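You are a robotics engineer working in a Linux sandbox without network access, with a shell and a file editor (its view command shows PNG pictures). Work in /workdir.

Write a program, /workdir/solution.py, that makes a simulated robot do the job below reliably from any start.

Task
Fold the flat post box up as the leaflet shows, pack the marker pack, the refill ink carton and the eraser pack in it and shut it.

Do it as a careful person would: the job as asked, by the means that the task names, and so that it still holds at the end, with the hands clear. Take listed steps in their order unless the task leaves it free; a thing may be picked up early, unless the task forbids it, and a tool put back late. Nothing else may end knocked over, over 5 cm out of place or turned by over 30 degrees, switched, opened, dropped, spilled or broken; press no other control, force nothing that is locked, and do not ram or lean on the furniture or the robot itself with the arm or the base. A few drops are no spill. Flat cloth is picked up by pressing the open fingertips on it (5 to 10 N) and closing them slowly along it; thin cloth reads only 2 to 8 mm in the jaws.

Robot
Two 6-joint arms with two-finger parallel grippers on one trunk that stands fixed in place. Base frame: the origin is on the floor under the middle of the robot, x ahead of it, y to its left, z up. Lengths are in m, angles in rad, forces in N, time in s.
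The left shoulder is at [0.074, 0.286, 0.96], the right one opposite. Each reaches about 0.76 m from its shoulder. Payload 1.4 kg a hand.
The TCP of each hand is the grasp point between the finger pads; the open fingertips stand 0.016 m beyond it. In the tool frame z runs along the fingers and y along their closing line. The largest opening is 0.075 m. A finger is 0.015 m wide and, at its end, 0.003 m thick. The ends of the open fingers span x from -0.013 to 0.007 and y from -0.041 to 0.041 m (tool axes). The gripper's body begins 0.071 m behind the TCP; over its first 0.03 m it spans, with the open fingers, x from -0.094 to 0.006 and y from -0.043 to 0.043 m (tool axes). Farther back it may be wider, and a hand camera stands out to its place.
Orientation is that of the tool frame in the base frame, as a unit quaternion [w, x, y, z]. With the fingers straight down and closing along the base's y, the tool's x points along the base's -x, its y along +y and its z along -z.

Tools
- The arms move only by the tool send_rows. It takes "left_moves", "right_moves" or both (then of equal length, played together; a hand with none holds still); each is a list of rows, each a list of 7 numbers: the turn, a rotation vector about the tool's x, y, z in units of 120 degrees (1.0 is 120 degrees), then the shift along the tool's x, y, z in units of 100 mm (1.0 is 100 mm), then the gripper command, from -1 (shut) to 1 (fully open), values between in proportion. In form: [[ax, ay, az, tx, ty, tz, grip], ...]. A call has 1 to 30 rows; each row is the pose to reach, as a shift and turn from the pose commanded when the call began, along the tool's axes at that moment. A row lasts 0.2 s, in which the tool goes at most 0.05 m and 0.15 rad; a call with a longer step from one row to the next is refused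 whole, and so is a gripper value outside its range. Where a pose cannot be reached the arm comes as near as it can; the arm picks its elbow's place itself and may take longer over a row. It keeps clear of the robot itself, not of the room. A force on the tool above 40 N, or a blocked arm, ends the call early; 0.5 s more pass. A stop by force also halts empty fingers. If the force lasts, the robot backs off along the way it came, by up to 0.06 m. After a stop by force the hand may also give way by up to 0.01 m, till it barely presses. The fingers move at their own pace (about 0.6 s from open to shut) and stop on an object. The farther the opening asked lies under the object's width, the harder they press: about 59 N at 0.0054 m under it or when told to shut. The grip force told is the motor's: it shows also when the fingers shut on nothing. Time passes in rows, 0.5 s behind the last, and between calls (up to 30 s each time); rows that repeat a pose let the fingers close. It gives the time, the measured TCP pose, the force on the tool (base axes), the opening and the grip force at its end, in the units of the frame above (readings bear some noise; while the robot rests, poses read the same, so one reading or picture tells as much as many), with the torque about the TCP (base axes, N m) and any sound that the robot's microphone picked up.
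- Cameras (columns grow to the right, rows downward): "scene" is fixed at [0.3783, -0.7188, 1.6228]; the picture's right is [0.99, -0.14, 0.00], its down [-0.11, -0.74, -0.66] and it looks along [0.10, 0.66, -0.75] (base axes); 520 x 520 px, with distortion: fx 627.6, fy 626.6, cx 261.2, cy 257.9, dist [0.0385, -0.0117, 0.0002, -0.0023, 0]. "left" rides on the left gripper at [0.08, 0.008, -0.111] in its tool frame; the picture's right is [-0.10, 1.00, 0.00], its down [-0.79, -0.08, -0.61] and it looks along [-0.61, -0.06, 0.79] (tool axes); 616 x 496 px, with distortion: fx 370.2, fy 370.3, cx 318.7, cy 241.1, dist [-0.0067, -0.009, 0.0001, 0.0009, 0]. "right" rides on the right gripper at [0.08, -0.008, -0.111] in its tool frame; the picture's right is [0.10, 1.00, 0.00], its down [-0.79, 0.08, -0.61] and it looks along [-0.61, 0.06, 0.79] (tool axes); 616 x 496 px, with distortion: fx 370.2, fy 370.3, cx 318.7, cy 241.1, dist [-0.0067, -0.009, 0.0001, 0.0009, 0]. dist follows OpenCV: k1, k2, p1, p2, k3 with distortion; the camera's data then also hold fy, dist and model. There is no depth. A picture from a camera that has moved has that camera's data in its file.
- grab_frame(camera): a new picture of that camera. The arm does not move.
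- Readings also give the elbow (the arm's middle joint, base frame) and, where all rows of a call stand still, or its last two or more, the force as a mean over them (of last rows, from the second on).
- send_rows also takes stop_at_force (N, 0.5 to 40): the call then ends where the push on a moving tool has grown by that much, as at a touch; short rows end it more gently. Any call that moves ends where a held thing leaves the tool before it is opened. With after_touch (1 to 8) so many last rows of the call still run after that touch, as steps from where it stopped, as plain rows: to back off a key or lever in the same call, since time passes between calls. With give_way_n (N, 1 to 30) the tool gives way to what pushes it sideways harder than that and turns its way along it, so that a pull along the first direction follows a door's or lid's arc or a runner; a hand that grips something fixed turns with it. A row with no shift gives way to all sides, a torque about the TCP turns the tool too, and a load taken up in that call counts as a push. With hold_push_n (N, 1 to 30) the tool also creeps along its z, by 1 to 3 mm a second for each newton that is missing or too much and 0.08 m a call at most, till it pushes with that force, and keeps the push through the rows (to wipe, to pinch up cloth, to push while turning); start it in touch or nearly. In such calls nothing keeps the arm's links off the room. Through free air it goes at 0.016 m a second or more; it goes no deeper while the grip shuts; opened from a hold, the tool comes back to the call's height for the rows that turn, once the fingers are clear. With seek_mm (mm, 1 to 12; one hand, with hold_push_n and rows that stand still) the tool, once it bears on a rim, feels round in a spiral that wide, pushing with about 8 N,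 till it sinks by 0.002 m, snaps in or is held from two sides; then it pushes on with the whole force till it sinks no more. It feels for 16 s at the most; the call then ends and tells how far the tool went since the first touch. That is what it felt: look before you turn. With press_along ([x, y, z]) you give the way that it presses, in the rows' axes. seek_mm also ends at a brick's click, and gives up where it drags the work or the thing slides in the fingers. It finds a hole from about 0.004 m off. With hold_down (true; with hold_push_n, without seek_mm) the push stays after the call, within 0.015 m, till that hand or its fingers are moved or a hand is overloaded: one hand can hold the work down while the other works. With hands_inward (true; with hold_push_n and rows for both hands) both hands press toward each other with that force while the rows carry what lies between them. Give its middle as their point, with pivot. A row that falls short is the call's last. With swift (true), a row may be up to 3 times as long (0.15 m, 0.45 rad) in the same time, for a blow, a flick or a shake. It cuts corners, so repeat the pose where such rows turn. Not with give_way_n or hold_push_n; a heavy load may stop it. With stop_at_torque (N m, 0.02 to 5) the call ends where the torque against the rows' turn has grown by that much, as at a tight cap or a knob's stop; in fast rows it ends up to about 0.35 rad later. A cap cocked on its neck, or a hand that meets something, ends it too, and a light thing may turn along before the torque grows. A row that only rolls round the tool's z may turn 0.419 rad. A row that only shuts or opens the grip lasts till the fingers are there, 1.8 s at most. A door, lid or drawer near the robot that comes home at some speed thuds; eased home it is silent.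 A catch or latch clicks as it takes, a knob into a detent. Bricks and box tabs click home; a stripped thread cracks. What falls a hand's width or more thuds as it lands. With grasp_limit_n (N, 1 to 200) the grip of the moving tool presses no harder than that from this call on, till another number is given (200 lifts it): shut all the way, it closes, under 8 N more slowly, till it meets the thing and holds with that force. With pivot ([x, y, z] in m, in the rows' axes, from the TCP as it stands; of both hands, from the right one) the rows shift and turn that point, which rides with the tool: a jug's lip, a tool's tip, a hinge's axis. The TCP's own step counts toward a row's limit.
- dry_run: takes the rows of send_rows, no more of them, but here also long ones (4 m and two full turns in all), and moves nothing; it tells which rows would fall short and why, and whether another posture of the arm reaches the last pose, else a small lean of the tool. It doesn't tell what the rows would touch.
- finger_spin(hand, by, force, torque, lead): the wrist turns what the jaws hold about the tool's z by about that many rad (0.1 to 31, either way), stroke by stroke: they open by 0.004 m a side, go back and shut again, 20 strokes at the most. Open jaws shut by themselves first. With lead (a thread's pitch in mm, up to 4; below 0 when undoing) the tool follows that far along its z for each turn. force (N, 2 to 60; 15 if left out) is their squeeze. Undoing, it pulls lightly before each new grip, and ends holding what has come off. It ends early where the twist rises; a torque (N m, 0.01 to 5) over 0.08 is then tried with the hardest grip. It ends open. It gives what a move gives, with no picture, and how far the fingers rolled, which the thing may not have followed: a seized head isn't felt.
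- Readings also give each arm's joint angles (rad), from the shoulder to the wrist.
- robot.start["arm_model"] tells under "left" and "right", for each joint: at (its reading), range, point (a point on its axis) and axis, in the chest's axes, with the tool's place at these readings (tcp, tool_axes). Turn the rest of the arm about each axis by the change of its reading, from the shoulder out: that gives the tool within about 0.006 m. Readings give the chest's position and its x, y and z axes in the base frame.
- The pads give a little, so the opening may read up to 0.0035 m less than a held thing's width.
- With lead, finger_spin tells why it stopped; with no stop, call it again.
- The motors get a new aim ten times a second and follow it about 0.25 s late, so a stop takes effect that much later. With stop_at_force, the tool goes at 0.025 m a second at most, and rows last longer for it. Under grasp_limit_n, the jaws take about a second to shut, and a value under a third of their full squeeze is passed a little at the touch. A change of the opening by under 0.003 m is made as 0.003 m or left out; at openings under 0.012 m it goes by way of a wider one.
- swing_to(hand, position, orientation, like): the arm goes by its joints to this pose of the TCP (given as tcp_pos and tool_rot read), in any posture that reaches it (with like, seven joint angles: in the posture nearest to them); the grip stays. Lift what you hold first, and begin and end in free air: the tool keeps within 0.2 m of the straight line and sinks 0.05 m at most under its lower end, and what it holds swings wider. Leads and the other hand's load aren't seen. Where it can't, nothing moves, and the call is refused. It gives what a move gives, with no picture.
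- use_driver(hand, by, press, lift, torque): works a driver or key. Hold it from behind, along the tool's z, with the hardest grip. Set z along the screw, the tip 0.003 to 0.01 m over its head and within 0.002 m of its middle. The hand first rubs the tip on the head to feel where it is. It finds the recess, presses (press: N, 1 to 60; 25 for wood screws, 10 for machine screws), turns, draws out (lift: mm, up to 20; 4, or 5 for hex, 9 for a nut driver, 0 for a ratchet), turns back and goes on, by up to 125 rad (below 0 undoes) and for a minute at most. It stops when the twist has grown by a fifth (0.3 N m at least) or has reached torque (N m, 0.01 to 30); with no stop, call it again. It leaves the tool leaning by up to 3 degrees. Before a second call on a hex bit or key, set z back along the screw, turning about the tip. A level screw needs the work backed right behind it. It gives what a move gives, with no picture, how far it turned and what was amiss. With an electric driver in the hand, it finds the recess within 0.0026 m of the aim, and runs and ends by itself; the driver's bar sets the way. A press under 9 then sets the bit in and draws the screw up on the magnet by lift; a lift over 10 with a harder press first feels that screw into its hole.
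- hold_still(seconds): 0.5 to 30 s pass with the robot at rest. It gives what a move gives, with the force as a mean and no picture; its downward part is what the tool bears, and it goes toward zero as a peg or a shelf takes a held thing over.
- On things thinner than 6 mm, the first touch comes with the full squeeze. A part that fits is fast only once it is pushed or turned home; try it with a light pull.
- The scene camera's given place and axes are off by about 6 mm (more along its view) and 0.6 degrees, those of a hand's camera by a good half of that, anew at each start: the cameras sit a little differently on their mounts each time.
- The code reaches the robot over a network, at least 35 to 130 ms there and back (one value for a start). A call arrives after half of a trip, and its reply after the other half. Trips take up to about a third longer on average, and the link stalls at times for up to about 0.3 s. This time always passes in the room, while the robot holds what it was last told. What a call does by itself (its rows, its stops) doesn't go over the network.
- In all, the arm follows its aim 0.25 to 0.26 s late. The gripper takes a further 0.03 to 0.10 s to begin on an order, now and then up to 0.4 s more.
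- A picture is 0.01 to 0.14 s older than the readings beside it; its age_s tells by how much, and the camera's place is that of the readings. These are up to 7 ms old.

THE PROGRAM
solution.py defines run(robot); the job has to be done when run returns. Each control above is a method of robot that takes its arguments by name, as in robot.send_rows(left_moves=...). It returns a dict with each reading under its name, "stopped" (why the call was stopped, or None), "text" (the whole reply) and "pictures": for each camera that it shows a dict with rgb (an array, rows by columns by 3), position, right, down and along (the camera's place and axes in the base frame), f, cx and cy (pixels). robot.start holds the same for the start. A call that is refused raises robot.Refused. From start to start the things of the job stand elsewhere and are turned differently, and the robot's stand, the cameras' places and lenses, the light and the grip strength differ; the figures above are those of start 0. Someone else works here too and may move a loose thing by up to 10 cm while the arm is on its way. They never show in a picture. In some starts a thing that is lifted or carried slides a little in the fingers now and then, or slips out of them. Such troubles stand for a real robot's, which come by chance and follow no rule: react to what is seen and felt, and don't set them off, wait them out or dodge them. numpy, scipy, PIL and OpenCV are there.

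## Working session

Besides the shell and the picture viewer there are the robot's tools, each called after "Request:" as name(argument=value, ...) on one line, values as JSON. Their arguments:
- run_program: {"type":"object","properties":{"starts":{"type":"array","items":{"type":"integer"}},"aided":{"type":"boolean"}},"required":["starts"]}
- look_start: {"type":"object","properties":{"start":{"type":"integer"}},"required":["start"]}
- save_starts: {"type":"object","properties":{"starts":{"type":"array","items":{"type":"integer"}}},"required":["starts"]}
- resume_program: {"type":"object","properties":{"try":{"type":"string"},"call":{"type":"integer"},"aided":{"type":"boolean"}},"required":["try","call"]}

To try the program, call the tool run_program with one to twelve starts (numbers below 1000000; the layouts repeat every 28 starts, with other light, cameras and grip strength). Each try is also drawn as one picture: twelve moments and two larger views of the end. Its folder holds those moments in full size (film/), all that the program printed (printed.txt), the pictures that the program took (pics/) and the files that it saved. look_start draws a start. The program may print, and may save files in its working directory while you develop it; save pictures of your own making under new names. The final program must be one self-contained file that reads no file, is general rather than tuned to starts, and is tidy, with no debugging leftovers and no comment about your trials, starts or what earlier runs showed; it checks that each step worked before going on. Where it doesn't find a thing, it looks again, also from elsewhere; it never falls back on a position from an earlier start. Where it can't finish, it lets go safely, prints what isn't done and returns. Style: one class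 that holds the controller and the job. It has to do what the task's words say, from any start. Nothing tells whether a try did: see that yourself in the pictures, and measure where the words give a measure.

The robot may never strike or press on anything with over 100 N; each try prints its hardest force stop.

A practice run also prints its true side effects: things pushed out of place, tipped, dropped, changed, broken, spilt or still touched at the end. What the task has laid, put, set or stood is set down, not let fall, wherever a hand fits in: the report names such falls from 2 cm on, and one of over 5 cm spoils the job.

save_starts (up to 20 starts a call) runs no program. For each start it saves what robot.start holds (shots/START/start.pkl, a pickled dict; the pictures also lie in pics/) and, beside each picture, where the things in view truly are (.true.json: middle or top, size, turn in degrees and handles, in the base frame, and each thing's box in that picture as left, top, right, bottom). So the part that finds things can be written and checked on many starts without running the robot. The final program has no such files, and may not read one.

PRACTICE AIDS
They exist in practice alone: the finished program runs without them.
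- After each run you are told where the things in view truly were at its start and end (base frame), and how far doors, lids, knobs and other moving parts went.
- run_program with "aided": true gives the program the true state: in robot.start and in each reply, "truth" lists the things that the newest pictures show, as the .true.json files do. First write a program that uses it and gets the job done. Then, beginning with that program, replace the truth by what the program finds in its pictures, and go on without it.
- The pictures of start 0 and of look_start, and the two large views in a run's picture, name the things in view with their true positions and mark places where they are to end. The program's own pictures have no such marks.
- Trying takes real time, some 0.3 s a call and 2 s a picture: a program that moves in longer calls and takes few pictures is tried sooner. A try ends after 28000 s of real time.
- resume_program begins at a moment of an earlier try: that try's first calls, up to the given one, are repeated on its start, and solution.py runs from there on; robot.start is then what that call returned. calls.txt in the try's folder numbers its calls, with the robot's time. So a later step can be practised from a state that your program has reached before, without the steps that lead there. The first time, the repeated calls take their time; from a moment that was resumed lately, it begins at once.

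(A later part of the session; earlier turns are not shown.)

```bash
cd /workdir && cat src/c_zplan.py
```

```text
    # ------------------------------------------------------------ choosing how and where

    def ease(self, hand, poses, forces, opening):
        """Room to the joints' limits and to things for tool poses, and the balls of the arm as it
        is and as it is commanded."""
        errors = self.state[ERRORS[hand]]
        poses, offsets = pose(p=(*-errors[6:8], 0)) @ poses, np.radians(errors[:6])
        margin, balls = arm_balls(hand, poses, opening, offsets)
        led_margin, led_balls = arm_balls(hand, led(hand, poses, forces, offsets), opening) if np.any(forces) else (margin, balls)
        balls = balls + (*errors[6:8], 0, 0)
        return np.minimum(300 * np.minimum(margin, led_margin) - 10, self.clearance(balls)), np.array([balls, led_balls])

    def leeway(self, way, boxes):
        """How much room an arm has for its strokes, for each pose of the box."""
        room = 720 - np.linalg.norm((boxes @ way.keys[0][0, :, 3])[:, :2] - (60, 300 * SIDE[way.hand]), axis=1)
        if way.holds:
            points = np.einsum("nij,kj->nki", boxes, [(*point, 1) for point in {hold.point for hold in way.holds}])
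            room = np.minimum(room, np.minimum(firmness(OTHER[way.hand], points), self.room(points)[0] - 10).max(1))
        for T, force, opening in zip(*way.keys):
            open_ = room > 0
            room[open_] = np.minimum(room[open_], self.ease(way.hand, boxes[open_] @ T, boxes[open_, :3, :3] @ force, opening)[0])
        return room

    def best_way(self, ways, place, spare=8):
        """The cheapest of the ways that can be done at that place, and a hold for the other hand.
        A hand that holds the blank already keeps its hold."""
        box, rated = on_table(*place), []
        for way in ways:
            if not self.hold or (way.hand != self.helper and self.hold.point in [hold.point for hold in way.holds]):
                ease, balls, push = self.rate(way, box)
                if ease > spare:
                    rated.append((way.cost - min(ease, 50) / 50, len(rated), way, balls.reshape(2, -1, 4), COUNTER * push))
        standing = self.box_balls(box)
        standing = standing[standing[:, 2] > TABLE + 10]
        for _, _, way, balls, push in sorted(rated):
            if not way.holds:
                return way, None
            holds = [self.hold] if self.hold else way.holds
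            poses = box @ np.array([[pose(hold.R, hold.point + z * UP - TIP * hold.R[:, 2]) for z in (0, 70)] for hold in holds])
            ease, helper = self.ease(OTHER[way.hand], poses, np.array([(-UP * hold.force - push, 0 * UP) for hold in holds]), 0)
            leeway = np.min([ease.min(1), self.room(poses[:, 0, :3, 3])[0] - 10, firmness(OTHER[way.hand], poses[:, 0, :3, 3]),
                             gap(helper[0, :, 0], standing) + [0.7 * spare + 2 * hold.point[2] for hold in holds]], 0)
            fit = leeway > spare
            apart = (gap(helper[:, fit, 0], balls[:, None]).T - ARMS_APART).min(1)
            leeway[fit] = np.minimum(leeway[fit], apart + 0.7 * spare)
            i = np.argmax(np.minimum(leeway, 45) - 40 * poses[:, 0, 2, 2] * (leeway > spare))
            if leeway[i] > spare and (not way.sequels or self.sequel(way, box, spare)[1] > spare):
                return way, holds[i]
        return None, None

    def footing(self, boxes):
        """How far the box stays from the things on the table, and its base from the table's edge."""
        points = self.box_balls(np.eye(4))[::2]
        edge, low, _ = self.room(np.einsum("nij,kj->nki", boxes, points))
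        return np.minimum(low.min(1), edge[:, (np.abs(points[:, :2]) < [64, 94]).all(1)].min(1) + 10)

    def approach(self, hand, strokes, height=HOVER):
        """Hovers over the start of the strokes and looks. Returns whether the box is where it was."""
        hover, place = shifted(next(iter(strokes.values()))[0], UP * height), self.state[PLACE].copy()
        self.travel(hand, hover)
        if not self.look(hand) or np.abs(self.state[PLACE] - place).max() > 30:
            return False
        self.move({hand: [hover]}, step=6)
        self.settle(hand)
        return True

    def carry(self, way, places):
        """Slides the box through these places."""
        hand, strokes = way.hand, way.strokes
        self.park(OTHER[hand])
        if not self.approach(hand, strokes):
            return self.refind()
        T, effort = strokes["hold"][-1]
        T = pose(p=3 * UP * (effort[3] == 0)) @ T
        self.move({hand: strokes["hold"] + [(T, effort)] + [(inv(self.box) @ on_table(*place) @ T, effort) for place in places[1:]]}, 18)
        self.expect_place(6 - effort[3], places[-1])
        self.move({hand: strokes["release"]}, 18)
        if not self.look(hand):
            self.refind()

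    def prepare(self, ways, later=()):
        """Moves the box if it must, sets the helping hand on it and hovers with the working one."""
        sure, spare = False, 8
        for _ in range(9):
            way, hold = self.best_way(ways, self.state[PLACE], 0 if self.hold else spare)
            if self.hold and not way:
                self.hands_off()
                continue
            if not way:
                spare = self.relocate(ways, later) / 2
                continue
            self.log("way", way.name, way.hand, next(iter(way.strokes.values()))[0][0][:3, 2], *([np.array(hold.point[:2]), hold.R[:, 2]] if hold and not self.hold else []))
            if not self.hold:
                self.park(way.hand if hold else OTHER[way.hand])
            if hold and not self.hold and (self.approach(OTHER[way.hand], holding(*hold), 65) or sure):
                self.helper, self.hold = OTHER[way.hand], hold
                self.move({self.helper: holding(*hold)["hold"]}, PACE["hold"])
                self.expect_place()
            if hold is self.hold and (self.approach(way.hand, way.strokes) or sure):
                return way
            self.refind()
            sure = True
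        raise RuntimeError("could not bring the box within reach")

    def work(self, hand, path, step=12.0):
        """Moves one hand while the other, if it holds the blank, leans against its push."""
        paths = {hand: path}
        if self.hold:
            T = inv(self.box) @ self.true_pose(self.helper, self.joints[self.helper])
            paths[self.helper] = [(T, aim(T[:3, :3], UP, self.hold.shut, -UP * self.hold.force - push[1:4] * [COUNTER, COUNTER, 0])[1])
                                  for _, push in path]
        return self.move(paths, step)

    def let_go(self):
        """Takes the helping hand off the blank."""
        if self.hold:
            path = holding(*self.hold)["release"]
            self.move({self.helper: path}, 14, self.true_pose(self.helper, self.joints[self.helper]) @ inv(path[0][0]))
            self.helper = self.hold = None
            self.expect_place()

    def perform(self, hand, strokes):
        """Runs the strokes from the hover and leaves the hand in free air. Returns whether there was no stop."""
        through = self.move({hand: [shifted(next(iter(strokes.values()))[0], 6 * UP)]})
        for key, path in strokes.items():
            if key == "bend":
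                for point in path:
                    through = through and self.work(hand, [point], PACE[key]) and self.insist(hand, 4 if point is path[-1] else 2)
                    self.tell((forward(hand, self.joints[hand])[1][:3] @ self.extra[hand] @ self.box[:3, :3]).round(), hand, cam=hand)
            else:
                through = through and self.work(hand, path, PACE.get(key, 12))
                self.tell(key, hand, cam=hand)
        if not through:
            self.retreat(hand)
        self.settle(hand)
        return through

    def fingertips(self, hand):
        return apply(self.tool(hand), TIP * UP)

    def retreat(self, hand, rise=60):
        """Stops pushing, lets go and rises from wherever the hand is."""
        here = self.tool(hand), self.effort[hand]
        self.work(hand, [shifted(here, UP * height, max(self.opening(hand), 30)) for height in (1, 2, 4, rise)])

    def relocate(self, ways, later):
        """Moves the box to a place where one of the ways can be done, and the later ones too if
        possible, or else to a place from which it gets there with another grip. Returns the room there."""
        steps = np.indices(2 * MOST_STEPS + 1).reshape(3, -1).T - MOST_STEPS
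        places = self.state[PLACE] + steps * STEP
        boxes, (handles, turning) = on_table(*places.T), self.handles()
        footing = np.where(turning | (steps[:, 2] == 0), self.footing(boxes), -np.inf)
        free = footing > min(footing[len(steps) // 2] - 3, 12)
        grips = np.zeros((len(steps), len(handles)), "i1")
        for i, handle in enumerate(handles):
            grips[free, i] = np.clip(self.leeway(handle, boxes[free]), 0, 50)

        def room_from(start):
            """The room that each handle has on the straight way to each place."""
            cells = np.rint(np.linspace(start + 0 * steps, steps, 12)).astype(int) + MOST_STEPS
            return grips[np.ravel_multi_index(cells.T, 2 * MOST_STEPS + 1)].min(1)

        steps, places, boxes, footing = (values[footing > 15] for values in (steps, places, boxes, footing))
        room = room_from(0)
        direct = room.max(1)
        leeways = [np.array([self.leeway(way, boxes) for way in options]) for options in [ways, *later]]
        for spare in (16, 8, 3):
            cost = np.linalg.norm(steps, axis=1) / 16 - np.minimum(footing, 40) / 40 + (direct < 12)
            for i, (options, leeway) in enumerate(zip([ways, *later], leeways)):
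                costs = np.array([[way.cost] for way in options]) + 2 - np.minimum(leeway, 50) / 25
                cost += np.where(leeway > spare, costs, 2.5 if i else np.inf).min(0) * 0.7 ** i
            for n in range(min(150, np.isfinite(cost).sum())):
                best = cost.argmin()
                via = np.minimum(direct, room_from(steps[best]).max(1))
                stop = best if direct[best] >= 12 else np.minimum(via, footing).argmax()
                if via[stop] >= 12 and self.best_way(ways, places[best], spare)[0]:
                    handle = handles[np.argmax(np.where(room[stop] >= 12, room[stop] / 25 - [h.cost for h in handles], -9))]
                    self.log("carry to", places[stop].round(), handle.hand, spare, n, places[best].round() if stop != best else "")
                    if steps[stop].any():
                        self.carry(handle, np.linspace(self.state[PLACE], places[stop], 12))
                    return spare
                cost += 0.5 * (np.abs(steps - steps[best]).max(1) < 3)
                cost[best] = np.inf
        raise RuntimeError("found no place where the arms reach the " + ways[0].name)

    def rate(self, way, box):
        """The room that a way has, the balls of the arm along it, and its hardest level push."""
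        keys, forces, opening = way.keys
        forces = forces @ box[:3, :3].T
        ease, balls = self.ease(way.hand, box @ keys, forces, opening)
        return ease.min(), balls, forces[np.hypot(*forces.T[:2]).argmax()] * [1, 1, 0]

    def sequel(self, way, box, spare=8):
        """The best of a way's sequels, and the room that it has."""
        T, effort = sum(way.strokes.values(), [])[-1]
        first = self.ease(way.hand, box @ T, box[:3, :3] @ effort[1:4], effort[0])[1]
        rooms = []
        for sequel in way.sequels:
            ease, balls, _ = self.rate(sequel, box)
            rooms.append(min(ease, 40, *gap(balls, first[:, None]).min(1) - ARMS_APART + 0.7 * spare))
        best = np.argmax([room - sequel.cost * (room > 20) for room, sequel in zip(rooms, way.sequels)])
        return way.sequels[best], rooms[best]

    def handles(self):
        """The ways to take hold of the box to slide it, and whether they can turn it too."""
        holds = grip_holds([(0, 91.5 * s, 25) for which, s in SIDE.items() if self.angle(which + " side") > 70], 0)
        holds += grip_holds([(-58, 0, 28)], 0, 90) * (self.clicks >= 2)
        presses = press_holds([(30, 0)], 8)[::7]
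        return [way_of("base", hand, holding(*hold), 3 * hold.R[2, 2]) for hand in SIDE for hold in holds or presses], bool(holds)

    def hands_off(self):
        """The hands leave in the reverse order of their coming, so that neither is in the other's way."""
        if self.hold:
            with suppress(RuntimeError):
                self.park(OTHER[self.helper])
            self.let_go()
```

```bash
cd /workdir && cat src/d_fold.py src/e_pack.py dev/y.py dev/x.py
```

```text
    # ------------------------------------------------------------ folding

    def flat_ways(self, name):
        """Ways to raise a side, the front or the back. An edge that lies on the table is prised up first."""
        ways, last = [], LAST.get(name, name)
        for along in {"front": (-20, 20), "back": (-40, 0, 40)}.get(name, (-30, 0, 30)):
            hinge, axis, out, length = hinge_line(name, along)
            flat = apply(self.panel(last), hinge + out * length)[2] < (11 if name in LAST else 5.4)
            holds = BASE_PRESSES if name == "back" else press_holds(
                [hinge + axis * a - out * i for a in (-20, 0, 20) for i in ((70, 90) if name == "front" else (125, 150))], 25)
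            for flip, pitch in product((0, 180), (8, 24, 40)):
                R = stance(np.degrees(np.arctan2(axis[1], axis[0])) + flip, pitch)
                strokes = {"prise": landing(name, along, R, 11, PRISE[name])} if flat else {}
                if name in LAST:
                    strokes.update((lifting if name == "back" else erecting)(along, R, *self.chain(last)))
                else:
                    strokes.update(bending(name, along, R, self.angle(name)))
                ways += [way_of(name, hand, strokes, pitch / 100 + abs(along) / 200, holds) for hand in SIDE]
        return ways

    def fold_flat(self, way):
        name, hand, strokes = way[:3]
        hinges = [hinge for hinge in HINGES if carries(hinge, LAST.get(name, name))]
        if "prise" in strokes:
            self.prise(name, hand, strokes["prise"])
            angles, otherwise = (10, 10, 5), (35, 25, 5)
        else:
            self.perform(hand, strokes)
            angles = {"front": (45, 15, 8), "back": (8, 10, 50)}.get(name, (80,))
            otherwise = self.chain(LAST.get(name, name)) + 10
        self.inspect(hand, dict(zip(hinges, angles)), dict(zip(hinges, otherwise)))

    def ear_ways(self, name):
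        which, end, _ = name.split()
        holds = press_holds(list(product((85, 150, 205) if end == "front" else (-85, -145), (-60, 0, 60))), 10)
        return [way_of(name, hand, swinging(which, end, stance(heading, pitch), self.angle(name)), pitch / 50, holds)
                for hand in SIDE for heading in (0, 180) for pitch in (0, 15)]

    def fold_ear(self, way):
        name, hand, strokes = way[:3]
        self.perform(hand, strokes)
        self.expect(PANELS[name][0], spread=5)
        self.inspect(hand, {name: 85}, {name: 20})

    def prise(self, name, hand, path):
        """Pushes against the edge of a flat panel and rises till the crease gives or the finger slips.
        The jaws' motor bears half of the push, and tells it without the friction of the arm."""
        (_, _, out, length), (T, effort) = hinge_line(name, 0), path[-1]
        through = self.work(hand, path[:1]) and self.work(hand, path, PACE["prise"])
        start, tips, rise = self.fingertips(hand), apply(T, TIP * UP), 0
        wanted = push = -effort[1:4] @ out
        trace = []
        for _ in range(24):
            moved, felt = self.fingertips(hand) - start, 2 * self.reading[hand + "_grip_force"]
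            trace.append("%.0f/%.0f:%.0f" % (push, felt, moved[2]))
            if not through or moved[2] > 0.68 * length or -moved @ out > 0.45 * length or (felt < 1.5 and rise):
                break
            push = min(push + 0.7 * (wanted - felt), 1.8 * wanted)
            rise += (2 + length / 20) * (felt > 0.8 * wanted or push == 1.8 * wanted)
            point = tips + rise * UP - out * 0.7 * max(moved[2], 0) ** 2 / length
            force = -push * out + min(effort[3] + rise / 2, 0) * UP
            through = self.work(hand, [aim(T[:3, :3], point, effort[0], force, point + out * effort[0] / 2)], 6)
        self.tell(" ".join(trace), hand, cam=hand)
        self.retreat(hand)
        self.settle(hand)

    def shut_ways(self):
        tucks = {hand: [way_of("flap", OTHER[hand], tucking(along, rot(V, -3) @ stance(heading, pitch)), pitch / 5 + abs(along) / 8)
                        for along, heading, pitch in product((-40, 0, 40), (90, -90), (0, 15, 30))] for hand in SIDE}
        return [way_of("lid", hand, shutting(along, stance(heading, pitch), self.angle("back"), self.angle("lid")),
                    pitch / 100 + abs(along) / 200, RIM_PRESSES, tucks[hand])
                for hand, along, heading, pitch in product(SIDE, (-45, 0, 45), (90, -90), (0, 25))]

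    def roll_ways(self, name):
        now, ways = (self.angle("front"), self.angle("top") + self.angle("inner")), []
        holds = press_holds(list(product((8, 28), (-30, 0, 30))), 20) + [self.hold] * bool(self.hold)
        for hand, side in product(SIDE, (-1, 1)):
            presses = [way_of("top", OTHER[hand], pressing(-60 * side, stance(heading, pitch, lean)), (abs(pitch) + abs(lean)) / 5)
                       for heading, pitch, lean in product(range(0, 360, 45), (0, 30), (-30, 0, 30))
                       if stance(heading, pitch, lean)[1, 2] * side > -0.1]
            ways += [way_of(name, hand, rolling(22 * side, stance(heading, pitch), *now), pitch / 200, holds, presses)
                     for heading, pitch in product((90, -90), (0, 20, 40))]
        return ways

    def roll(self, way):
        """One hand doubles the front wall over the ears and keeps it so; the other presses its tabs home."""
        hand, helper, squeeze = way.hand, self.helper, way.strokes["squeeze"]
        self.clicks = 0
        self.work(hand, way.strokes["roll"], 8)
        self.tell("roll", hand, cam=hand)
        for lower in (0, 5, 8):
            if self.opening(hand) > 12:
                self.work(hand, [(pose(p=-lower * UP) @ T, effort) for T, effort in squeeze], 8)
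                self.tell("squeeze", hand, cam=hand)
        if 5 < self.opening(hand) < 14:
            self.let_go()
            # The jaws have the wall in their middle, and so tell where it is.
            self.expect_place(4, self.state[PLACE] + self.box[:3, 0] * (self.fingertips(hand)[0] + 58))
            self.expect_folds(4, front=89, top=78, inner=102, **{f"{which} {part}": 89 for which in SIDE for part in ("side", "front ear")})
            press = self.sequel(way, self.box)[0].strokes
            self.approach(helper, press, 35)
            for shift in (0, -4, 4):
                frame = self.box @ pose(p=shift * U)
                self.move({helper: press["press"]}, 6, frame)
                self.set_jaws(hand, 13)
                self.tell("press", helper, hand, cam=hand)
                self.move({helper: press["seat"]}, 9, frame)
                self.set_jaws(hand, 0, 13, 0)
                self.tell("seat", helper, hand, cam=hand)
                self.move({helper: press["release"]}, 12, frame)
                if self.clicks >= 2:
                    break
        self.retreat(hand, 75)
        self.settle(hand)
        if self.clicks >= 2:
            self.expect_folds(1, front=89.5, top=84, inner=95)
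            self.expect_place()
            self.look(hand)
        else:
            self.inspect(hand, {"front": 52, "top": 48, "inner": 48}, {"front": 89, "top": 80, "inner": 98})

    def turn(self, name):
        """By how much a panel is turned with all the hinges that carry it."""
        return self.state[FOLDS] @ CARRIED[NAMES.index(name)]

    def lid_slope(self, hand):
        """How far the lid is from shut, by the fingertips that rest on it."""
        u, _, z = self.fingertips(hand)
        return np.degrees(np.arctan2(z - 52, 61.6 - u))

    def lower_lid(self, hand, slope):
        """Lets the fingertips sink till the lid has that slope. Returns whether it gave way."""
        T = self.tool(hand)
        tips = apply(T, TIP * UP)
        while self.lid_slope(hand) > slope + 1.5:
            tips = tips - UP * np.clip((self.lid_slope(hand) - slope) / 2.5, 1.5, 4)
            if self.fingertips(hand)[2] - tips[2] > 32 or tips[2] < 20 or not self.work(hand, [aim(T[:3, :3], tips, 0, -3.5 * UP)], 4):
                return False
        return True

    def shut(self):
        """One hand brings the lid down; the other holds the box, then pushes the flap in."""
        for _ in range(5):
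            self.fold_lid()
            way = self.prepare(self.shut_ways())
            self.log(self.n, "== shut")
            tucked = self.bring_lid_over(way.hand, way.strokes) and self.tuck_flap(way)
            if tucked:
                self.press_lid(way.hand)
            here = self.tool(way.hand), [0]
            self.move({way.hand: [shifted(here, (back * (not tucked), 0, height)) for back, height in ((0, 2), (4, 8), (50, 40), (90, 110))]})
            self.settle(way.hand)
            self.tell("end", way.hand)
            self.refind(*({"back": back, "lid": lid, "flap": flap} for back, lid, flap in ((88, 90, 86), (52, 28, 57), (70, 55, 65))))
            if self.turn("lid") > 174 and self.angle("flap") > 70:
                return
        raise RuntimeError("the lid does not stay shut")

    def chain(self, name):
        """The angles of the hinges that carry a panel."""
        return self.state[FOLDS][CARRIED[NAMES.index(name)]]

    def wing_ways(self, name):
        return [way_of(name, hand, pulling(name, 5, stance(flip, pitch), *self.chain(name)), pitch / 100, BASE_PRESSES + FRONT_GRIPS)
                for hand, flip, pitch in product(SIDE, (0, 180), (5, 22, 38))]

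    def fold_wing(self, way):
        name, hand, strokes = way[:3]
        self.perform(hand, strokes)
        self.inspect(hand, *({"back": 8, "lid": 12, name: angle} for angle in (88, 25)))

    def repeat(self, names, ways_for, act, done):
        """Works on these things till each is done; that is judged more leniently with each try."""
        tries = dict.fromkeys(names, 0)
        while todo := [name for name in names if not done(name, 2 * max(tries[name] - 1, 0))]:
            if max(tries[name] for name in todo) >= 7:
                raise RuntimeError("failed with the " + " and the ".join(todo))
            options = [ways_for(name) for name in todo]
            way = self.prepare(sum(options, []), options if len(todo) > 1 else ())
            tries[way.name] += 1
            self.log(self.n, "==", way.name)
            act(way)

    def beyond(self, least, hinge=None):
        return lambda name, slack: self.angle(hinge or name) > least - slack

    def fold_walls(self):
        self.repeat([which + " side" for which in SIDE], self.flat_ways, self.fold_flat, self.beyond(80))
        self.repeat([name for name in NAMES if "ear" in name], self.ear_ways, self.fold_ear, self.beyond(76))
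        self.repeat(["front"], self.flat_ways, self.fold_flat, self.beyond(35))
        self.repeat(["inner"], self.roll_ways, self.roll, lambda *_: self.clicks >= 2)

    def fold_lid(self):
        self.repeat(["back"], self.flat_ways, self.fold_flat, self.beyond(42, "flap"))
        self.repeat([which + " wing" for which in SIDE], self.wing_ways, self.fold_wing, self.beyond(84))

    def bring_lid_over(self, hand, strokes):
        self.work(hand, strokes["enter"] + strokes["raise"], 8)
        for point in strokes["bend"]:
            self.work(hand, [point], 8)
            self.insist(hand, 2, 30)
        self.reading = self.robot.hold_still(seconds=6)
        self.tell("half", hand, self.helper)
        self.extra[hand] *= 0
        return self.work(hand, strokes["slide"], 6) and self.lower_lid(hand, 36)

    def tuck_flap(self, way):
        """The helping hand leaves the box and pushes the flap in while the lid sinks."""
        hand, helper = way.hand, self.helper
        self.let_go()
        self.tell("free", hand, helper)
        if not self.lower_lid(hand, 29) or self.lid_slope(hand) < 14:
            return self.lid_slope(hand) < 14
        self.expect("back", 89, 2)
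        self.expect("lid", 90 - self.lid_slope(hand), 4.5)
        self.expect("flap", spread=5)
        tuck = self.sequel(way, self.box)[0].strokes
        self.travel(helper, tuck["enter"][0])
        self.move({helper: tuck["enter"]}, 8)
        self.look(helper)
        self.lower_lid(hand, (self.lid_slope(hand) + self.turn("lid") - 180) / 2 + 26)
        self.tell("low", hand, helper)
        self.move({helper: tuck["push"]}, 4)
        self.insist(helper, 2, 20)
        self.tell("tuck", hand, helper)
        R, tips = self.tool(hand)[:3, :3], self.fingertips(hand)
        for force in (10, 14, 18):
            if self.lid_slope(hand) > 14:
                self.move({hand: [aim(R, tips - (2, 0, 7), 0, -force * UP)], helper: tuck["follow"]}, 4)
                self.tell("in", hand, helper)
        self.move({hand: [aim(R, self.fingertips(hand), 0, -7 * UP)], helper: tuck["release"]})
        self.settle(helper)
        return self.lid_slope(hand) < 16

    def press_lid(self, hand):
        """Presses the lid home and holds it there till its creases have set."""
        R, (u, v, _) = self.tool(hand)[:3, :3], self.fingertips(hand)
        for force in (8, 11, 14, 18):
            if self.lid_slope(hand) > 0 or force < 12:
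                self.move({hand: [aim(R, np.array([u - 2, v, 50]), 0, -force * UP)]}, 4)
        self.tell("home", hand)
        self.reading = self.robot.hold_still(seconds=20)


    # ------------------------------------------------------------ packing

    def best_pick(self, name, hand, pitch):
        """The strokes that pick one of the goods up with the least lean, and the room that they have."""
        frame, now, rated = self.lying(self.goods[name]), self.box @ self.tool(hand), []
        for heading, lean in product((0, 180), (0, -8, 8, -16, 16)):
            strokes = picking(name, stance(heading, pitch, lean))
            poses = frame @ [strokes[key][0][0] for key in ("grip", "lift")]
            room = 300 * solve(hand, poses, np.radians(self.state[ERRORS[hand]][:6]))[1].min() - 10
            rated.append((min(room, 20) - abs(lean) / 2 + 3 * poses[0, :3, 0] @ now[:3, 0], room, strokes))
        return max(rated, key=itemgetter(0))[1:]

    def pack_ways(self, name):
        rooms = {(hand, pitch): self.best_pick(name, hand, pitch)[0] for hand, pitch in product(SIDE, (8, 22, 38))}
        return [way_of(name, hand, placing(name, stance(heading, pitch)), pitch / 50)
                for (hand, pitch), heading in product(rooms, (90, -90)) if rooms[hand, pitch] >= min(12, max(rooms.values()))]

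    def pick(self, name, hand, pitch):
        """Follows one of the goods till it lies right under the hand, and lifts it."""
        for _ in range(4):
            place = self.goods[name]
            self.travel(hand, self.best_pick(name, hand, pitch)[1]["view"][0], self.lying(place))
            if not self.spot(name, self.grab(hand)):
                return False
            if np.hypot(*(self.goods[name] - place)[:2]) < 7:
                break
        strokes, frame = self.best_pick(name, hand, pitch)[1], self.lying(self.goods[name])
        reached = self.move({hand: strokes["reach"]}, 8, frame)
        self.limit_grip(hand, GRIP_FORCE)
        self.tell("reach", cam=hand)
        return reached and self.move({hand: strokes["grip"] + strokes["lift"]}, 12, frame) and self.holds(name, hand)

    def holds(self, name, hand):
        return GOODS[name][2] - 6 < self.opening(hand) < GOODS[name][1] + 4

    def inside(self, name):
        """Whether one of the goods lies in the box and leaves room for the wings and the flap."""
        corners = apply(inv(self.box) @ self.lying(self.goods[name]), CORNERS * GOODS[name])
        return (np.abs(corners[:, :2] - (5, 0)) < (54, 84)).all()

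    def pack(self, way):
        name, hand, strokes = way[:3]
        held = self.pick(name, hand, np.degrees(np.arccos(-strokes["lower"][0][0][2, 2])))
        if held:
            self.approach(hand, strokes, 40) or self.approach(hand, strokes, 55)
            held = self.holds(name, hand) and self.move({hand: strokes["lower"]}, 7) and self.holds(name, hand)
            self.move({hand: strokes["release"]}, 9)
        else:
            self.retreat(hand)
        self.settle(hand)
        self.limit_grip(hand)
        if not held:
            return self.seek(name)
        self.expect_place(4)
        self.look(hand)
        self.packed = {good for good in self.packed | {name} if not self.spot(good, self.picture) or self.inside(good)}

    def pack_goods(self):
        for name in [*GOODS] * 3:
            if name not in self.packed:
                self.hands_off()
                self.seek(name)
                self.repeat([name], self.pack_ways, self.pack, lambda good, _: good in self.packed)

    # ------------------------------------------------------------ the job

    def stand_clear(self):
        for hand in SIDE:
            if hand != self.helper and self.fingertips(hand)[2] < 55:
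                self.retreat(hand)
        self.hands_off()
        for hand in [*SIDE] * 2:
            with suppress(RuntimeError):
                self.park(hand)

    def run(self):
        steps = {"finding the flat box": self.survey, "folding the walls": self.fold_walls,
                 "folding the lid's flap and wings": self.fold_lid, "packing the goods": self.pack_goods,
                 "shutting the box": self.shut}
        try:
            for what in list(steps):
                steps[what]()
                del steps[what]
            print("The box is folded, packed and shut.")
        except (RuntimeError, self.robot.Refused) as trouble:
            print(f"Stopped: {trouble}. Not done: {', '.join(steps)}.")
        finally:
            self.stand_clear()


def run(robot):
    BoxPacker(robot).run()
def rocked(name,along,R,pitch,swivel,lean,push,inside=0.0,height=0.0,down=4):
    hinge,axis,out,length=hinge_line(name,along)
    Q=rot(UP,swivel*np.sign(np.cross(R[:,0],out)[2]))@rot(axis,-lean)@R@rot(V,-pitch)
    heel=hinge*[1,1,0]+out*(length-inside)+UP*(height+max(0,(HEEL-TOE)*Q[2,0]))
    return aim(Q,heel-22*Q[:,1]*np.sign(Q[:,1]@out),44,-push*out-down*UP*(height==0),heel,HEEL)
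def run(robot):
    b=begin(robot); h='left'; name='left side'; R=stance(0 if b.tool(h)[0,0]<0 else 180); at=partial(rocked,name,0,R)
    def go(tag,path,step=4): b.work(h,path,step); b.told={k:v for k,v in b.ta.items() if k!=name}; b.tell(tag,h,cam=h)
    for P,sw,pi,le,dn in((12,12,28,11,8),(12,12,28,11,12),(16,12,28,11,12),(14,20,28,6,10),(14,5,28,11,10),(14,12,20,11,10)):
        at=partial(rocked,name,0,R,down=dn)
        b.log('TRY',P,sw,pi,le,dn)
        b.work(h,[at(0,sw,le,0,-8,30),at(0,sw,le,0,-8,5)]); b.settle(h)
        go('push',[at(0,sw,le,0,-8),at(0,sw,le,P)])
        go('rock',[at(pi,sw,le,P)],6)
        go('under',[at(pi,-10,24,P,3)],6)
        go('rest',[at(pi,0,24,2,3,down=6)],6)
        b.work(h,[at(pi,0,20,0,-12),at(pi,0,11,0,-12,50)],8); b.settle(h); b.expect_place(5); b.expect(name,spread=8); b.look(h)
def run(robot):
    b=begin(robot)
    if b.n: b.survey=lambda:0
    b.run()
```

```bash
cd /workdir && cat src/a_hunt.py src/c_vision.py
```

```text
# ---------------------------------------------------------------- the table seen from above

MAP_CORNER, MAP_SIZE, CELL = np.array([0, -680]), (240, 370), 4.0
MAP = np.dstack([*(np.indices(MAP_SIZE).T * CELL + MAP_CORNER).T, np.full(MAP_SIZE, TABLE)])
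TRAY = (260, 200, 9)
GOODS = {"marker pack": (142, 42, 18), "refill ink carton": (72, 26, 22), "eraser pack": (66, 34, 17)}
CORNERS = np.array(list(product((-0.5, 0.5), (-0.5, 0.5), (0, 1))))
FACES = [(0, 1, 3, 2), (4, 6, 7, 5), (0, 4, 5, 1), (2, 3, 7, 6), (0, 2, 6, 4), (1, 5, 7, 3)]
HUES = dict(zip(GOODS, ((228, 16), (356, 14), (138, 28))))


def rectangle(length, width, *_):
    return np.array([(1, 1), (-1, 1), (-1, -1), (1, -1)]) * (length, width) / 2


def stamp(outlines, place, corner=MAP_CORNER, size=MAP_SIZE):
    """The cells that these outlines cover at that place."""
    cells = np.zeros(size, "u1")
    for outline in outlines:
        points = apply(on_table(*place), np.pad(outline, ((0, 0), (0, 1))))[:, :2]
        cv2.fillPoly(cells, [np.rint((points - corner)[:, ::-1] / CELL * 16).astype("i4")], 1, shift=4)
    return cells


def best_place(evidence, outlines, headings):
    """Where a flat shape stands out most from what is round it."""
    found = []
    for heading in headings:
        shape = stamp(outlines, (0, 0, heading), -80 * CELL, (161, 161))
        ring = cv2.dilate(shape, np.ones((9, 9), "u1")) - shape
        score = cv2.filter2D(evidence.astype("f4"), -1, shape / shape.sum() - ring / ring.sum(), borderType=cv2.BORDER_CONSTANT)
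        found.append((score.max(), *MAP[np.unravel_index(score.argmax(), MAP_SIZE)][:2], heading))
    return np.array(max(found)[1:])


def distance_from(cells):
    return distance_transform_edt(~cells) * CELL if cells.any() else np.full(MAP_SIZE, 500.0)


def painted(rgb, name):
    """The pixels that have the colour of one of the goods."""
    hue, purity, value = cv2.split(cv2.cvtColor(rgb.astype("f4"), cv2.COLOR_RGB2HSV))
    middle, reach = HUES[name]
    return (np.abs(wrap(hue - middle)) < reach) & (purity * value > 12 + np.minimum(0.35 * value, 30))


def coverage(evidence, corners):
    """The sum of the evidence within the silhouettes of cuboids, and their areas (Green's theorem)."""
    starts = corners[:, FACES]
    sides = np.roll(starts, -1, 2) - starts
    pixels = starts[..., None, :] + sides[..., None, :] * (np.arange(0.5, 20) / 20)[:, None]
    inside = np.minimum(pixels - (0.5, 0), (evidence.shape[1] - 1, np.inf)).reshape(len(corners), -1, 2)
    sums = sample(np.cumsum(evidence, 1, "f4"), inside).reshape(pixels.shape[:-1])
    total, area = ((values.mean(-1) * sides[..., 1]).sum(-1) for values in (sums, pixels[..., 0]))
    return (total * (area > 0)).sum(1), np.maximum(area, 0).sum(1)


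    # ------------------------------------------------------------ seeing the box

    def grab(self, camera):
        picture = dict(self.robot.grab_frame(camera=camera)["pictures"][camera], camera=camera)
        if camera in SIDE:
            picture["joints"] = solve(camera, told_pose(picture) @ inv(self.mount[camera]))[0]
            picture["opening"] = self.opening(camera)
        return picture

    def camera_pose(self, picture, errors=None):
        camera = picture["camera"]
        errors = self.state[ERRORS[camera]] if errors is None else errors
        if camera not in SIDE:
            return told_pose(picture) @ pose(rot(errors[3:]), errors[:3])
        return (self.true_pose(camera, picture["joints"], errors) @ pose(p=self.mount_error[camera])
                @ self.mount[camera])

    def measure_mount(self, picture):
        """How far a hand's camera sits off its told place, from the outline of the fingers."""
        points, along = [], []
        for s in (-1, 1):
            for a, b, count in zip(FINGER, FINGER[1:], (10, 5, 2, 10, 8)):
                points += list((np.linspace(a, b, count + 2)[1:-1] + V * picture["opening"] / 2) * [1, s, 1])
                along += [unit(b - a) * [s, 1, s]] * count
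        points, mount, shift = np.array(points), self.mount[picture["camera"]], np.zeros(3)
        red = cv2.GaussianBlur(picture["rgb"][..., 0].astype("f4"), (0, 0), 0.7)
        for reach in (24, 16, 10, 6, 4, 3, 2):
            pixels, normals = edge_normals(picture, mount, points - shift, np.array(along))
            offsets = np.arange(-reach - 1, reach + 1.01, 0.25)
            profile = sample(red, pixels[:, None] + offsets[:, None] * normals[:, None])
            found = pixels + normals * offsets[4:-4][(profile[:, 8:] - profile[:, :-8]).argmax(1), None]
            shift = least_squares(lambda d: dot(project(picture, mount, points - d) - found, normals),
                                  shift, loss="soft_l1", f_scale=reach / 6).x
        return shift

    def unhidden(self, picture, camera):
        """Mask of the pixels that the arms don't cover."""
        mask = np.ones(picture["rgb"].shape[:2], "u1")
        for hand in SIDE:
            if hand == picture["camera"]:
                mount = pose(p=self.mount_error[hand]) @ self.mount[hand]
                finger = np.vstack([(-60, 0, -60), FINGER, (TOE, 25, -56), (-40, 25, -60)]) + V * picture["opening"] / 2
                body = [(-1, -62, -61), (-1, 62, -61), (-1, 62, -120), (-1, -62, -120)]
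                for outline in (finger, finger * [1, -1, 1], body):
                    cv2.fillPoly(mask, [project(picture, mount, outline).astype("i4")], 0)
                continue
            balls = arm_balls(hand, self.box @ self.tool(hand), self.opening(hand))[1]
            balls = np.vstack([balls, np.linspace(balls[-2], 2 * balls[-1] - balls[-2], 7)])  # down the upper arm
            for ball, pixel in zip(balls, project(picture, camera, balls[:, :3])):
                if np.abs(pixel).max() < 1500:
                    radius = 1.1 * ball[3] * picture["f"] / max(apply(inv(camera), ball[:3])[2], 20)
                    cv2.circle(mask, (int(pixel[0]), int(pixel[1])), int(radius), 0, -1)
        return cv2.erode(mask, np.ones((7, 7), "u1"))

    def features(self, picture, camera):
        """Per pixel: brightness, two tints, likeness to the card, and whether it is unhidden."""
        r, g, b = cv2.split(cv2.GaussianBlur(picture["rgb"].astype("f4"), (0, 0), 0.7))
        mask = self.unhidden(picture, camera).astype("f4")
        layers = np.dstack([g, (g - r) / (g + r + 30), (b - g) / (b + g + 30), mask])
        poses = self.box @ panel_poses(self.state[FOLDS])[EDGES[:, 0].astype(int)]
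        faces = np.einsum("nij,nj->ni", poses[:, :3], np.c_[EDGES[:, 1:3] - 20 * EDGES[:, 3:5], np.ones((len(EDGES), 2))])
        seen = sample(layers, project(picture, camera, faces)[None])[0]
        seen = seen[(seen[:, 3] > 0.99) & (seen[:, 0] > 25) & (seen[:, 0] < 245)]
        if len(seen) < 20:
            return None
        card = np.median(seen[seen[:, 1] >= np.percentile(seen[:, 1], 30)], 0)
        layers = (layers[..., :3] - card[:3]) / [card[0], 0.17, 0.33]
        like = np.exp(-0.5 * (layers[..., 1] / 0.2) ** 2 - 0.5 * (layers[..., 2] / 0.25) ** 2)
        like *= np.clip((layers[..., 0] + 0.7) / 0.2, 0, 1)
        return np.dstack([layers, like, mask]).astype("f4")

    def rough_fit(self, picture, camera, features):
        """Searches the place of the box, then hinge after hinge, as far as they are in doubt."""
        shrink = 2 if picture["camera"] in SIDE else 1
        small = cv2.resize(features, None, fx=1 / shrink, fy=1 / shrink, interpolation=cv2.INTER_AREA)
        grid = np.dstack(np.meshgrid(np.arange(small.shape[1]), np.arange(small.shape[0])))
        votes = []
        for angle in np.arange(16) * np.pi / 8:
            normal = np.array([np.cos(angle), np.sin(angle)])
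            strength = edge_strength(sample(small, grid - normal), sample(small, grid + normal))
            strength = np.minimum(strength / 0.25, 1) ** 2 * sample(small[..., 3], grid - 2 * normal)
            strength = np.mean([sample(strength.astype("f4"), grid + k * normal[::-1] * [1, -1])
                                for k in (-4, -2, 0, 2, 4)], 0)
            votes.append(cv2.blur(cv2.dilate(strength, np.ones((3, 3), "u1")), (3, 3)) - 0.25 * small[..., 4])
        votes = np.pad(votes, ((0, 0), (1, 1), (1, 1)))

        def score(points, along, outward):
            pixels = project(picture, camera, points)
            normals = (project(picture, camera, points + along) - pixels)[..., ::-1] * [1, -1]
            normals *= np.sign(dot(project(picture, camera, points + outward) - pixels, normals))[..., None]
            way = np.round(np.arctan2(normals[..., 1], normals[..., 0]) * 8 / np.pi).astype(int) % 16
            cell = np.clip((pixels + 0.5) // shrink + 1, 0, np.array(votes.shape[:0:-1]) - 1).astype(int)
            return votes[way, cell[..., 1], cell[..., 0]].sum(-1)

        def known_cuts():
            *edges, panel = visible_cuts(on_table(*guess[PLACE]) @ panel_poses(guess[FOLDS]), camera[:3, 3])
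            return [values[~CARRIED[panel][:, unsure].any(1)] for values in edges]

        guess, spread = self.state[:FOLDS.stop].copy(), np.sqrt(np.diag(self.doubt))
        unsure = spread[FOLDS] > 4
        if spread[:2].max() > 3:
            points, along, outward = known_cuts()
            steps = np.arange(-2.5 * spread[0], 2.5 * spread[0] + 1, max(2.5, spread[0] / 8))
            shifts = np.array([(x, y, 0) for x in steps for y in steps])
            best, start = -np.inf, guess[PLACE].copy()
            for turn in np.arange(-2.5 * spread[2], 2.5 * spread[2] + 0.5, max(1.3, spread[2] / 6)):
                T = about(self.box[:3, 3], UP, turn)
                total = 2 * score(apply(T, points[::2]) + shifts[:, None], along[::2] @ T[:3, :3].T, outward[::2] @ T[:3, :3].T)
                total -= dot(shifts, shifts) / spread[0] ** 2 + (turn / spread[2]) ** 2
                if total.max() > best:
                    best, guess[PLACE] = total.max(), start + shifts[total.argmax()] + UP * turn
        for k in np.flatnonzero(unsure):
            i, unsure[k] = FOLDS.start + k, False
            angles = self.state[i] + np.arange(-3 * spread[i], 3 * spread[i] + 1, 1.5 if CARRIED[:, k].sum() > 3 else 2.5)
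            totals = []
            for guess[i] in angles:
                totals.append(score(*known_cuts()) - 0.3 * ((guess[i] - self.state[i]) / spread[i]) ** 2)
            guess[i] = angles[np.argmax(totals)]
        return guess

    def fit(self, picture):
        """Updates the state from the cut edges in a picture. Returns how well each point on them matches."""
        start, errors = self.camera_pose(picture), ERRORS[picture["camera"]]
        features = self.features(picture, start)
        if features is None:
            return np.zeros(1)
        # The fit works on the box's state and a small motion of the camera.
        link = np.vstack([np.eye(FOLDS.stop, len(self.state)), np.zeros((6, len(self.state)))])
        for i, nudge in enumerate(np.eye(errors.stop - errors.start) * 0.1):
            change = inv(start) @ self.camera_pose(picture, self.state[errors] + nudge)
            link[-6:, errors.start + i] = np.r_[change[:3, 3], turn_of(change)] / 0.1
        noise = np.r_[[1e-4] * FOLDS.stop, np.array([0.5] * 3 + [0.02] * 3) * (1 if "joints" in picture else 0.02)]
        prior = link @ self.doubt @ link.T + np.diag(noise)
        stiffness = np.linalg.inv(prior)
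        delta = np.r_[self.rough_fit(picture, start, features) - self.state[:FOLDS.stop], np.zeros(6)]
        for width in (20, 12, 7, 4, 2.5, 1.5, 1, 1)[0 if np.trace(prior[-3:, -3:]) > 4 else 3:]:
            now, camera = self.state[:FOLDS.stop] + delta[:-6], start @ pose(rot(delta[-3:]), delta[-6:-3])
            poses = on_table(*now[PLACE]) @ panel_poses(now[FOLDS])
            edges = visible_cuts(poses, camera[:3, 3])
            shown = sample(features[..., 4], project(picture, camera, edges[0])[None])[0] > 0.99
            if shown.sum() < 30:
                return np.zeros(1)
            points, along, outward, panel = (values[shown] for values in edges)
            pixels, normals = edge_normals(picture, camera, points, along)
            normals *= np.sign(dot(project(picture, camera, points + outward) - pixels, normals))[:, None]
            offsets = np.arange(-2 * width - 5, 2 * width + 5.01, 0.5)
            profile = np.mean([sample(features, project(picture, camera, points + k * along)[:, None]
                                      + offsets[:, None] * normals[:, None]) for k in (-1.5, 0, 1.5)], 0)
            strength = edge_strength(profile[:, 3:-7], profile[:, 7:-3])
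            peaks = (strength[:, 1:-1] >= strength[:, :-2]) & (strength[:, 1:-1] > strength[:, 2:])
            peaks = peaks * np.minimum(strength[:, 1:-1] / 0.15, 1) ** 2 * profile[:, :-12, 3]
            slope = np.stack([dot(project(picture, camera, points + 0.1 * e) - pixels, normals) / 0.1
                              for e in np.eye(3)], 1)
            pivots = [(poses[0, :3, 3], UP)]
            pivots += [(apply(T, PANELS[h][1]), T[:3, :3] @ PANELS[h][2]) for h, T in zip(HINGES, poses[1:])]
            pivots += [(camera[:3, 3], -axis) for axis in camera[:3, :3].T]
            turns = np.radians([dot(slope, np.cross(axis, points - origin)) for origin, axis in pivots]).T
            J = np.c_[slope[:, :2], turns[:, 0], turns[:, 1:-3] * CARRIED[panel], -slope @ camera[:3, :3], turns[:, -3:]]
            variance = width ** 2 + 0.3 * dot(slope, slope)
            change = np.zeros_like(delta)
            for _ in range(4):
                weights = peaks * np.exp(-0.5 * (offsets[6:-6] - (J @ change)[:, None]) ** 2 / variance[:, None])
                misses = weights @ offsets[6:-6] / (weights.sum(1) + 1e-9)
                match = weights.sum(1) / (weights.sum(1) + 0.15)
                share = np.bincount(panel, match, len(NAMES)) / (np.bincount(panel, None, len(NAMES)) + 2)
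                pull = J.T * (match * (share[panel] > 0.3) / variance / 4)
                change = np.linalg.solve(pull @ J + stiffness, pull @ misses - stiffness @ delta)
            delta += change
        if match.mean() < MATCH:
            return np.zeros(1)
        gain = self.doubt @ link.T @ stiffness
        self.state += gain @ delta
        self.doubt -= gain @ (prior - np.linalg.inv(pull @ J + stiffness)) @ gain.T
        self.doubt = (self.doubt + self.doubt.T) / 2
        return match

    def look(self, camera, *guesses):
        """Fits the box to a new picture, from whichever guess at its hinges suits that best, and
        searches farther round if none suits well. Returns whether the box was seen."""
        picture = self.picture = self.grab(camera)
        if camera in SIDE and picture["opening"] > 25 and len(self.mount_shifts[camera]) < 7:
            self.mount_shifts[camera].append(self.measure_mount(picture))
            self.mount_error[camera] = np.median(self.mount_shifts[camera], 0)
        before = self.state, self.doubt

        def attempt(guess, moved=False):
            self.state, self.doubt = map(np.copy, before)
            self.expect_folds(13, **guess)
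            if moved:
                self.expect_place(42)
            match = self.fit(picture)
            return (match - MATCH).sum() * (0.6 if moved else 1) - 8 * moved, match.mean(), guess, self.state, self.doubt

        best = max(map(attempt, guesses or [{}]), key=itemgetter(0))
        if best[1] < 0.6:
            best = max(best, attempt(best[2], True), key=itemgetter(0))
        _, match, _, self.state, self.doubt = best
        self.match = match
        return match > 0

    def top_view(self, pictures):
        """Colours of the map's cells, each from the scene picture in which the arms are farthest from
        it or else from a hand's, and whether they are seen at all."""
        views, rooms = [], []
        for picture, mask in pictures:
            pixels = project(picture, self.camera_pose(picture), MAP)
            views.append(sample(cv2.GaussianBlur(picture["rgb"].astype("f4"), (0, 0), 1.0), pixels))
            room = sample(np.pad(distance_transform_edt(mask)[4:-4, 4:-4], 4).astype("f4"), pixels)
            rooms.append(np.minimum(room, 9.5) if picture["camera"] in SIDE else room)
        return np.choose(np.argmax(rooms, 0)[..., None], views), np.max(rooms, 0) > 9

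    def find_blank(self, view, seen):
        """The blank is warm in colour like the table, but less red."""
        r, g, b = cv2.split(view)
        warm, green = seen & (r > 1.08 * b + 4), (g - r) / (g + r + 10)
        wood = np.percentile(green[warm], 35)
        evidence = warm * np.clip((green - wood) / 0.06, 0, 1)
        self.expect_place(6, best_place(evidence, [panel[3] for panel in PANELS.values()], range(-180, 180, 4)))

    def map_table(self, view, shown, seen):
        """Finds the table's front edge and the tray; whatever else is not bare wood may be tall."""
        r, g, b = cv2.split(view)
        blank = stamp([panel[3] for panel in PANELS.values()], self.state[PLACE]) > 0
        warmth = (r - b) / (r + b + 10)
        warm = (warmth > np.median(warmth[blank & seen]) - 0.1) & (r > 0.3 * np.median(r[blank & seen]))
        edge = MAP[..., 0] - MAP[np.argmax((warm & seen).sum(1) > 0.6 * seen.sum(1) + 10), 0, 0]
        felt = ~warm & (edge > 0) & (g > 1.15 * r) & (g < np.median(g[blank & seen]))
        evidence = shown * (felt + 2 * sum(painted(view, name) for name in GOODS) - 0.5 * warm)
        self.tray = best_place(evidence, [rectangle(*TRAY)], range(0, 180, 5))
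        tray = distance_from(stamp([rectangle(*TRAY)], self.tray) > 0)
        other = binary_fill_holes(seen & ~warm & ~blank & (edge > 40) & (tray > 40))
        tall = distance_from(binary_opening(other, iterations=4))
        self.ground = np.dstack([edge, np.minimum(tray, tall), tall])

    def survey(self):
        """Looks at the table with the arms in several postures, and finds the blank and the free room."""
        def view(camera):
            picture = self.grab(camera)
            return picture, self.unhidden(picture, self.camera_pose(picture))

        for swings in ((-0.85, 0.3), (-0.5, 0.5), (-1.1, 0.0)):
            views = []
            for swing in swings:
                for hand in SIDE:
                    self.travel(hand, (forward(hand, np.r_[swing, PARKED[1:]])[0], [OPEN]), np.eye(4))
                views.append(view("scene"))
            self.find_blank(*self.top_view(views))
            seen = [self.look(camera) for camera in ERRORS]
            if sum(seen) > 1:
                return self.map_table(*self.top_view(views + [view(hand) for hand in SIDE]), self.top_view(views)[1])
        raise RuntimeError("could not find the flat box")

    def lying(self, places):
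        """Frames under goods that lie at these places: on the tray, or else on the card or the table."""
        T = on_table(*np.transpose(places))
        on_tray = (np.abs(apply(inv(on_table(*self.tray)), T[..., :3, 3])) < np.array(TRAY) / 2 + 15).all(-1)
        T[..., 2, 3] += TRAY[2] if on_tray.mean() > 0.5 else CARD
        return T

    def spot(self, name, picture):
        """Fits one of the goods to the pixels that have its colour or are white. Returns whether it was seen."""
        camera, rgb = self.camera_pose(picture), cv2.GaussianBlur(picture["rgb"].astype("f4"), (0, 0), 0.7)
        shown = self.unhidden(picture, camera)
        paint = (painted(rgb, name) * shown).astype("f4")
        edge, _, tall = self.room(MAP)
        heat = cv2.GaussianBlur(sample(paint, project(picture, camera, MAP + 18 * UP)) * (edge > 0) * (tall > 0), (0, 0), 5)
        if heat.max() < 0.07:
            return False
        place = np.r_[MAP[np.unravel_index(heat.argmax(), MAP_SIZE)][:2], 0]
        around = rgb[cv2.dilate(paint, np.ones((41, 41))) > cv2.dilate(paint, np.ones((9, 9)))]
        pale = rgb[..., 2] > np.maximum(min(1.35 * np.median(around[:, 2]), 235), 0.87 * rgb[..., 1])
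        evidence = shown * cv2.morphologyEx(np.select([paint > 0, pale], [1, 0.6], -0.5), cv2.MORPH_CLOSE, np.ones((3, 3)))
        for reach, turn, count in ((GOODS[name][0] / 4, 90, 19), (12, 15, 7), (6, 7, 7), (3, 3, 7), (1.5, 1.5, 7)):
            steps = np.linspace(-reach, reach, 7)
            places = place + np.array(list(product(steps, steps, np.linspace(-turn, turn, count))))
            corners = np.einsum("nij,kj->nki", self.lying(places)[:, :3], np.c_[CORNERS * GOODS[name], np.ones(8)])
            total, area = coverage(evidence, project(picture, camera, corners))
            place = places[total.argmax()]
        if total.max() < 0.35 * area[total.argmax()]:
            return False
        self.goods[name] = place
        return True

    def peer(self, hand, point):
        """Brings a hand's camera over a point on the table."""
        base = np.array([60, 300 * SIDE[hand]])
        out = point[:2] - base
        T = pose(stance(np.degrees(np.arctan2(out[1], out[0]))), (*base + unit(out) * np.clip(np.hypot(*out) - 70, 240, 430), 0))
        self.park(OTHER[hand])
        self.travel(hand, (self.raised(hand, T, TABLE + 190), [OPEN]), np.eye(4))

    def refind(self, *guesses):
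        """Looks for the box with the arms out of the way, and then from above."""
        self.hands_off()
        for hand in SIDE:
            self.park(hand)
        self.expect_place()
        seen = self.look("scene", *guesses)
        for hand in sorted(SIDE, key=lambda hand: -SIDE[hand] * self.box[1, 3]):
            self.peer(hand, self.box[:3, 3])
            if self.look(hand, *guesses):
                return
        if not seen:
            raise RuntimeError("lost sight of the box")

    def inspect(self, hand, *guesses):
        """Looks at what a step has made of the hinges; from elsewhere too if that stays in doubt."""
        hinges = CARRIED[NAMES.index(list(guesses[0])[-1])]
        self.expect_place()
        for camera in (hand, "scene"):
            if self.look(camera, *guesses) and hinges @ self.doubt[FOLDS, FOLDS] @ hinges < 36:
                return
        self.refind(*guesses)

    def seek(self, name):
        """Looks for one of the goods over the tray, round the box and all over the table."""
        for point in (self.goods.get(name, self.tray), self.box[:3, 3], self.tray):
            for hand in sorted(SIDE, key=lambda hand: -SIDE[hand] * point[1]):
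                self.peer(hand, point)
                if self.spot(name, self.grab(hand)) or self.spot(name, self.grab("scene")):
                    return
        raise RuntimeError("could not find the " + name)
```

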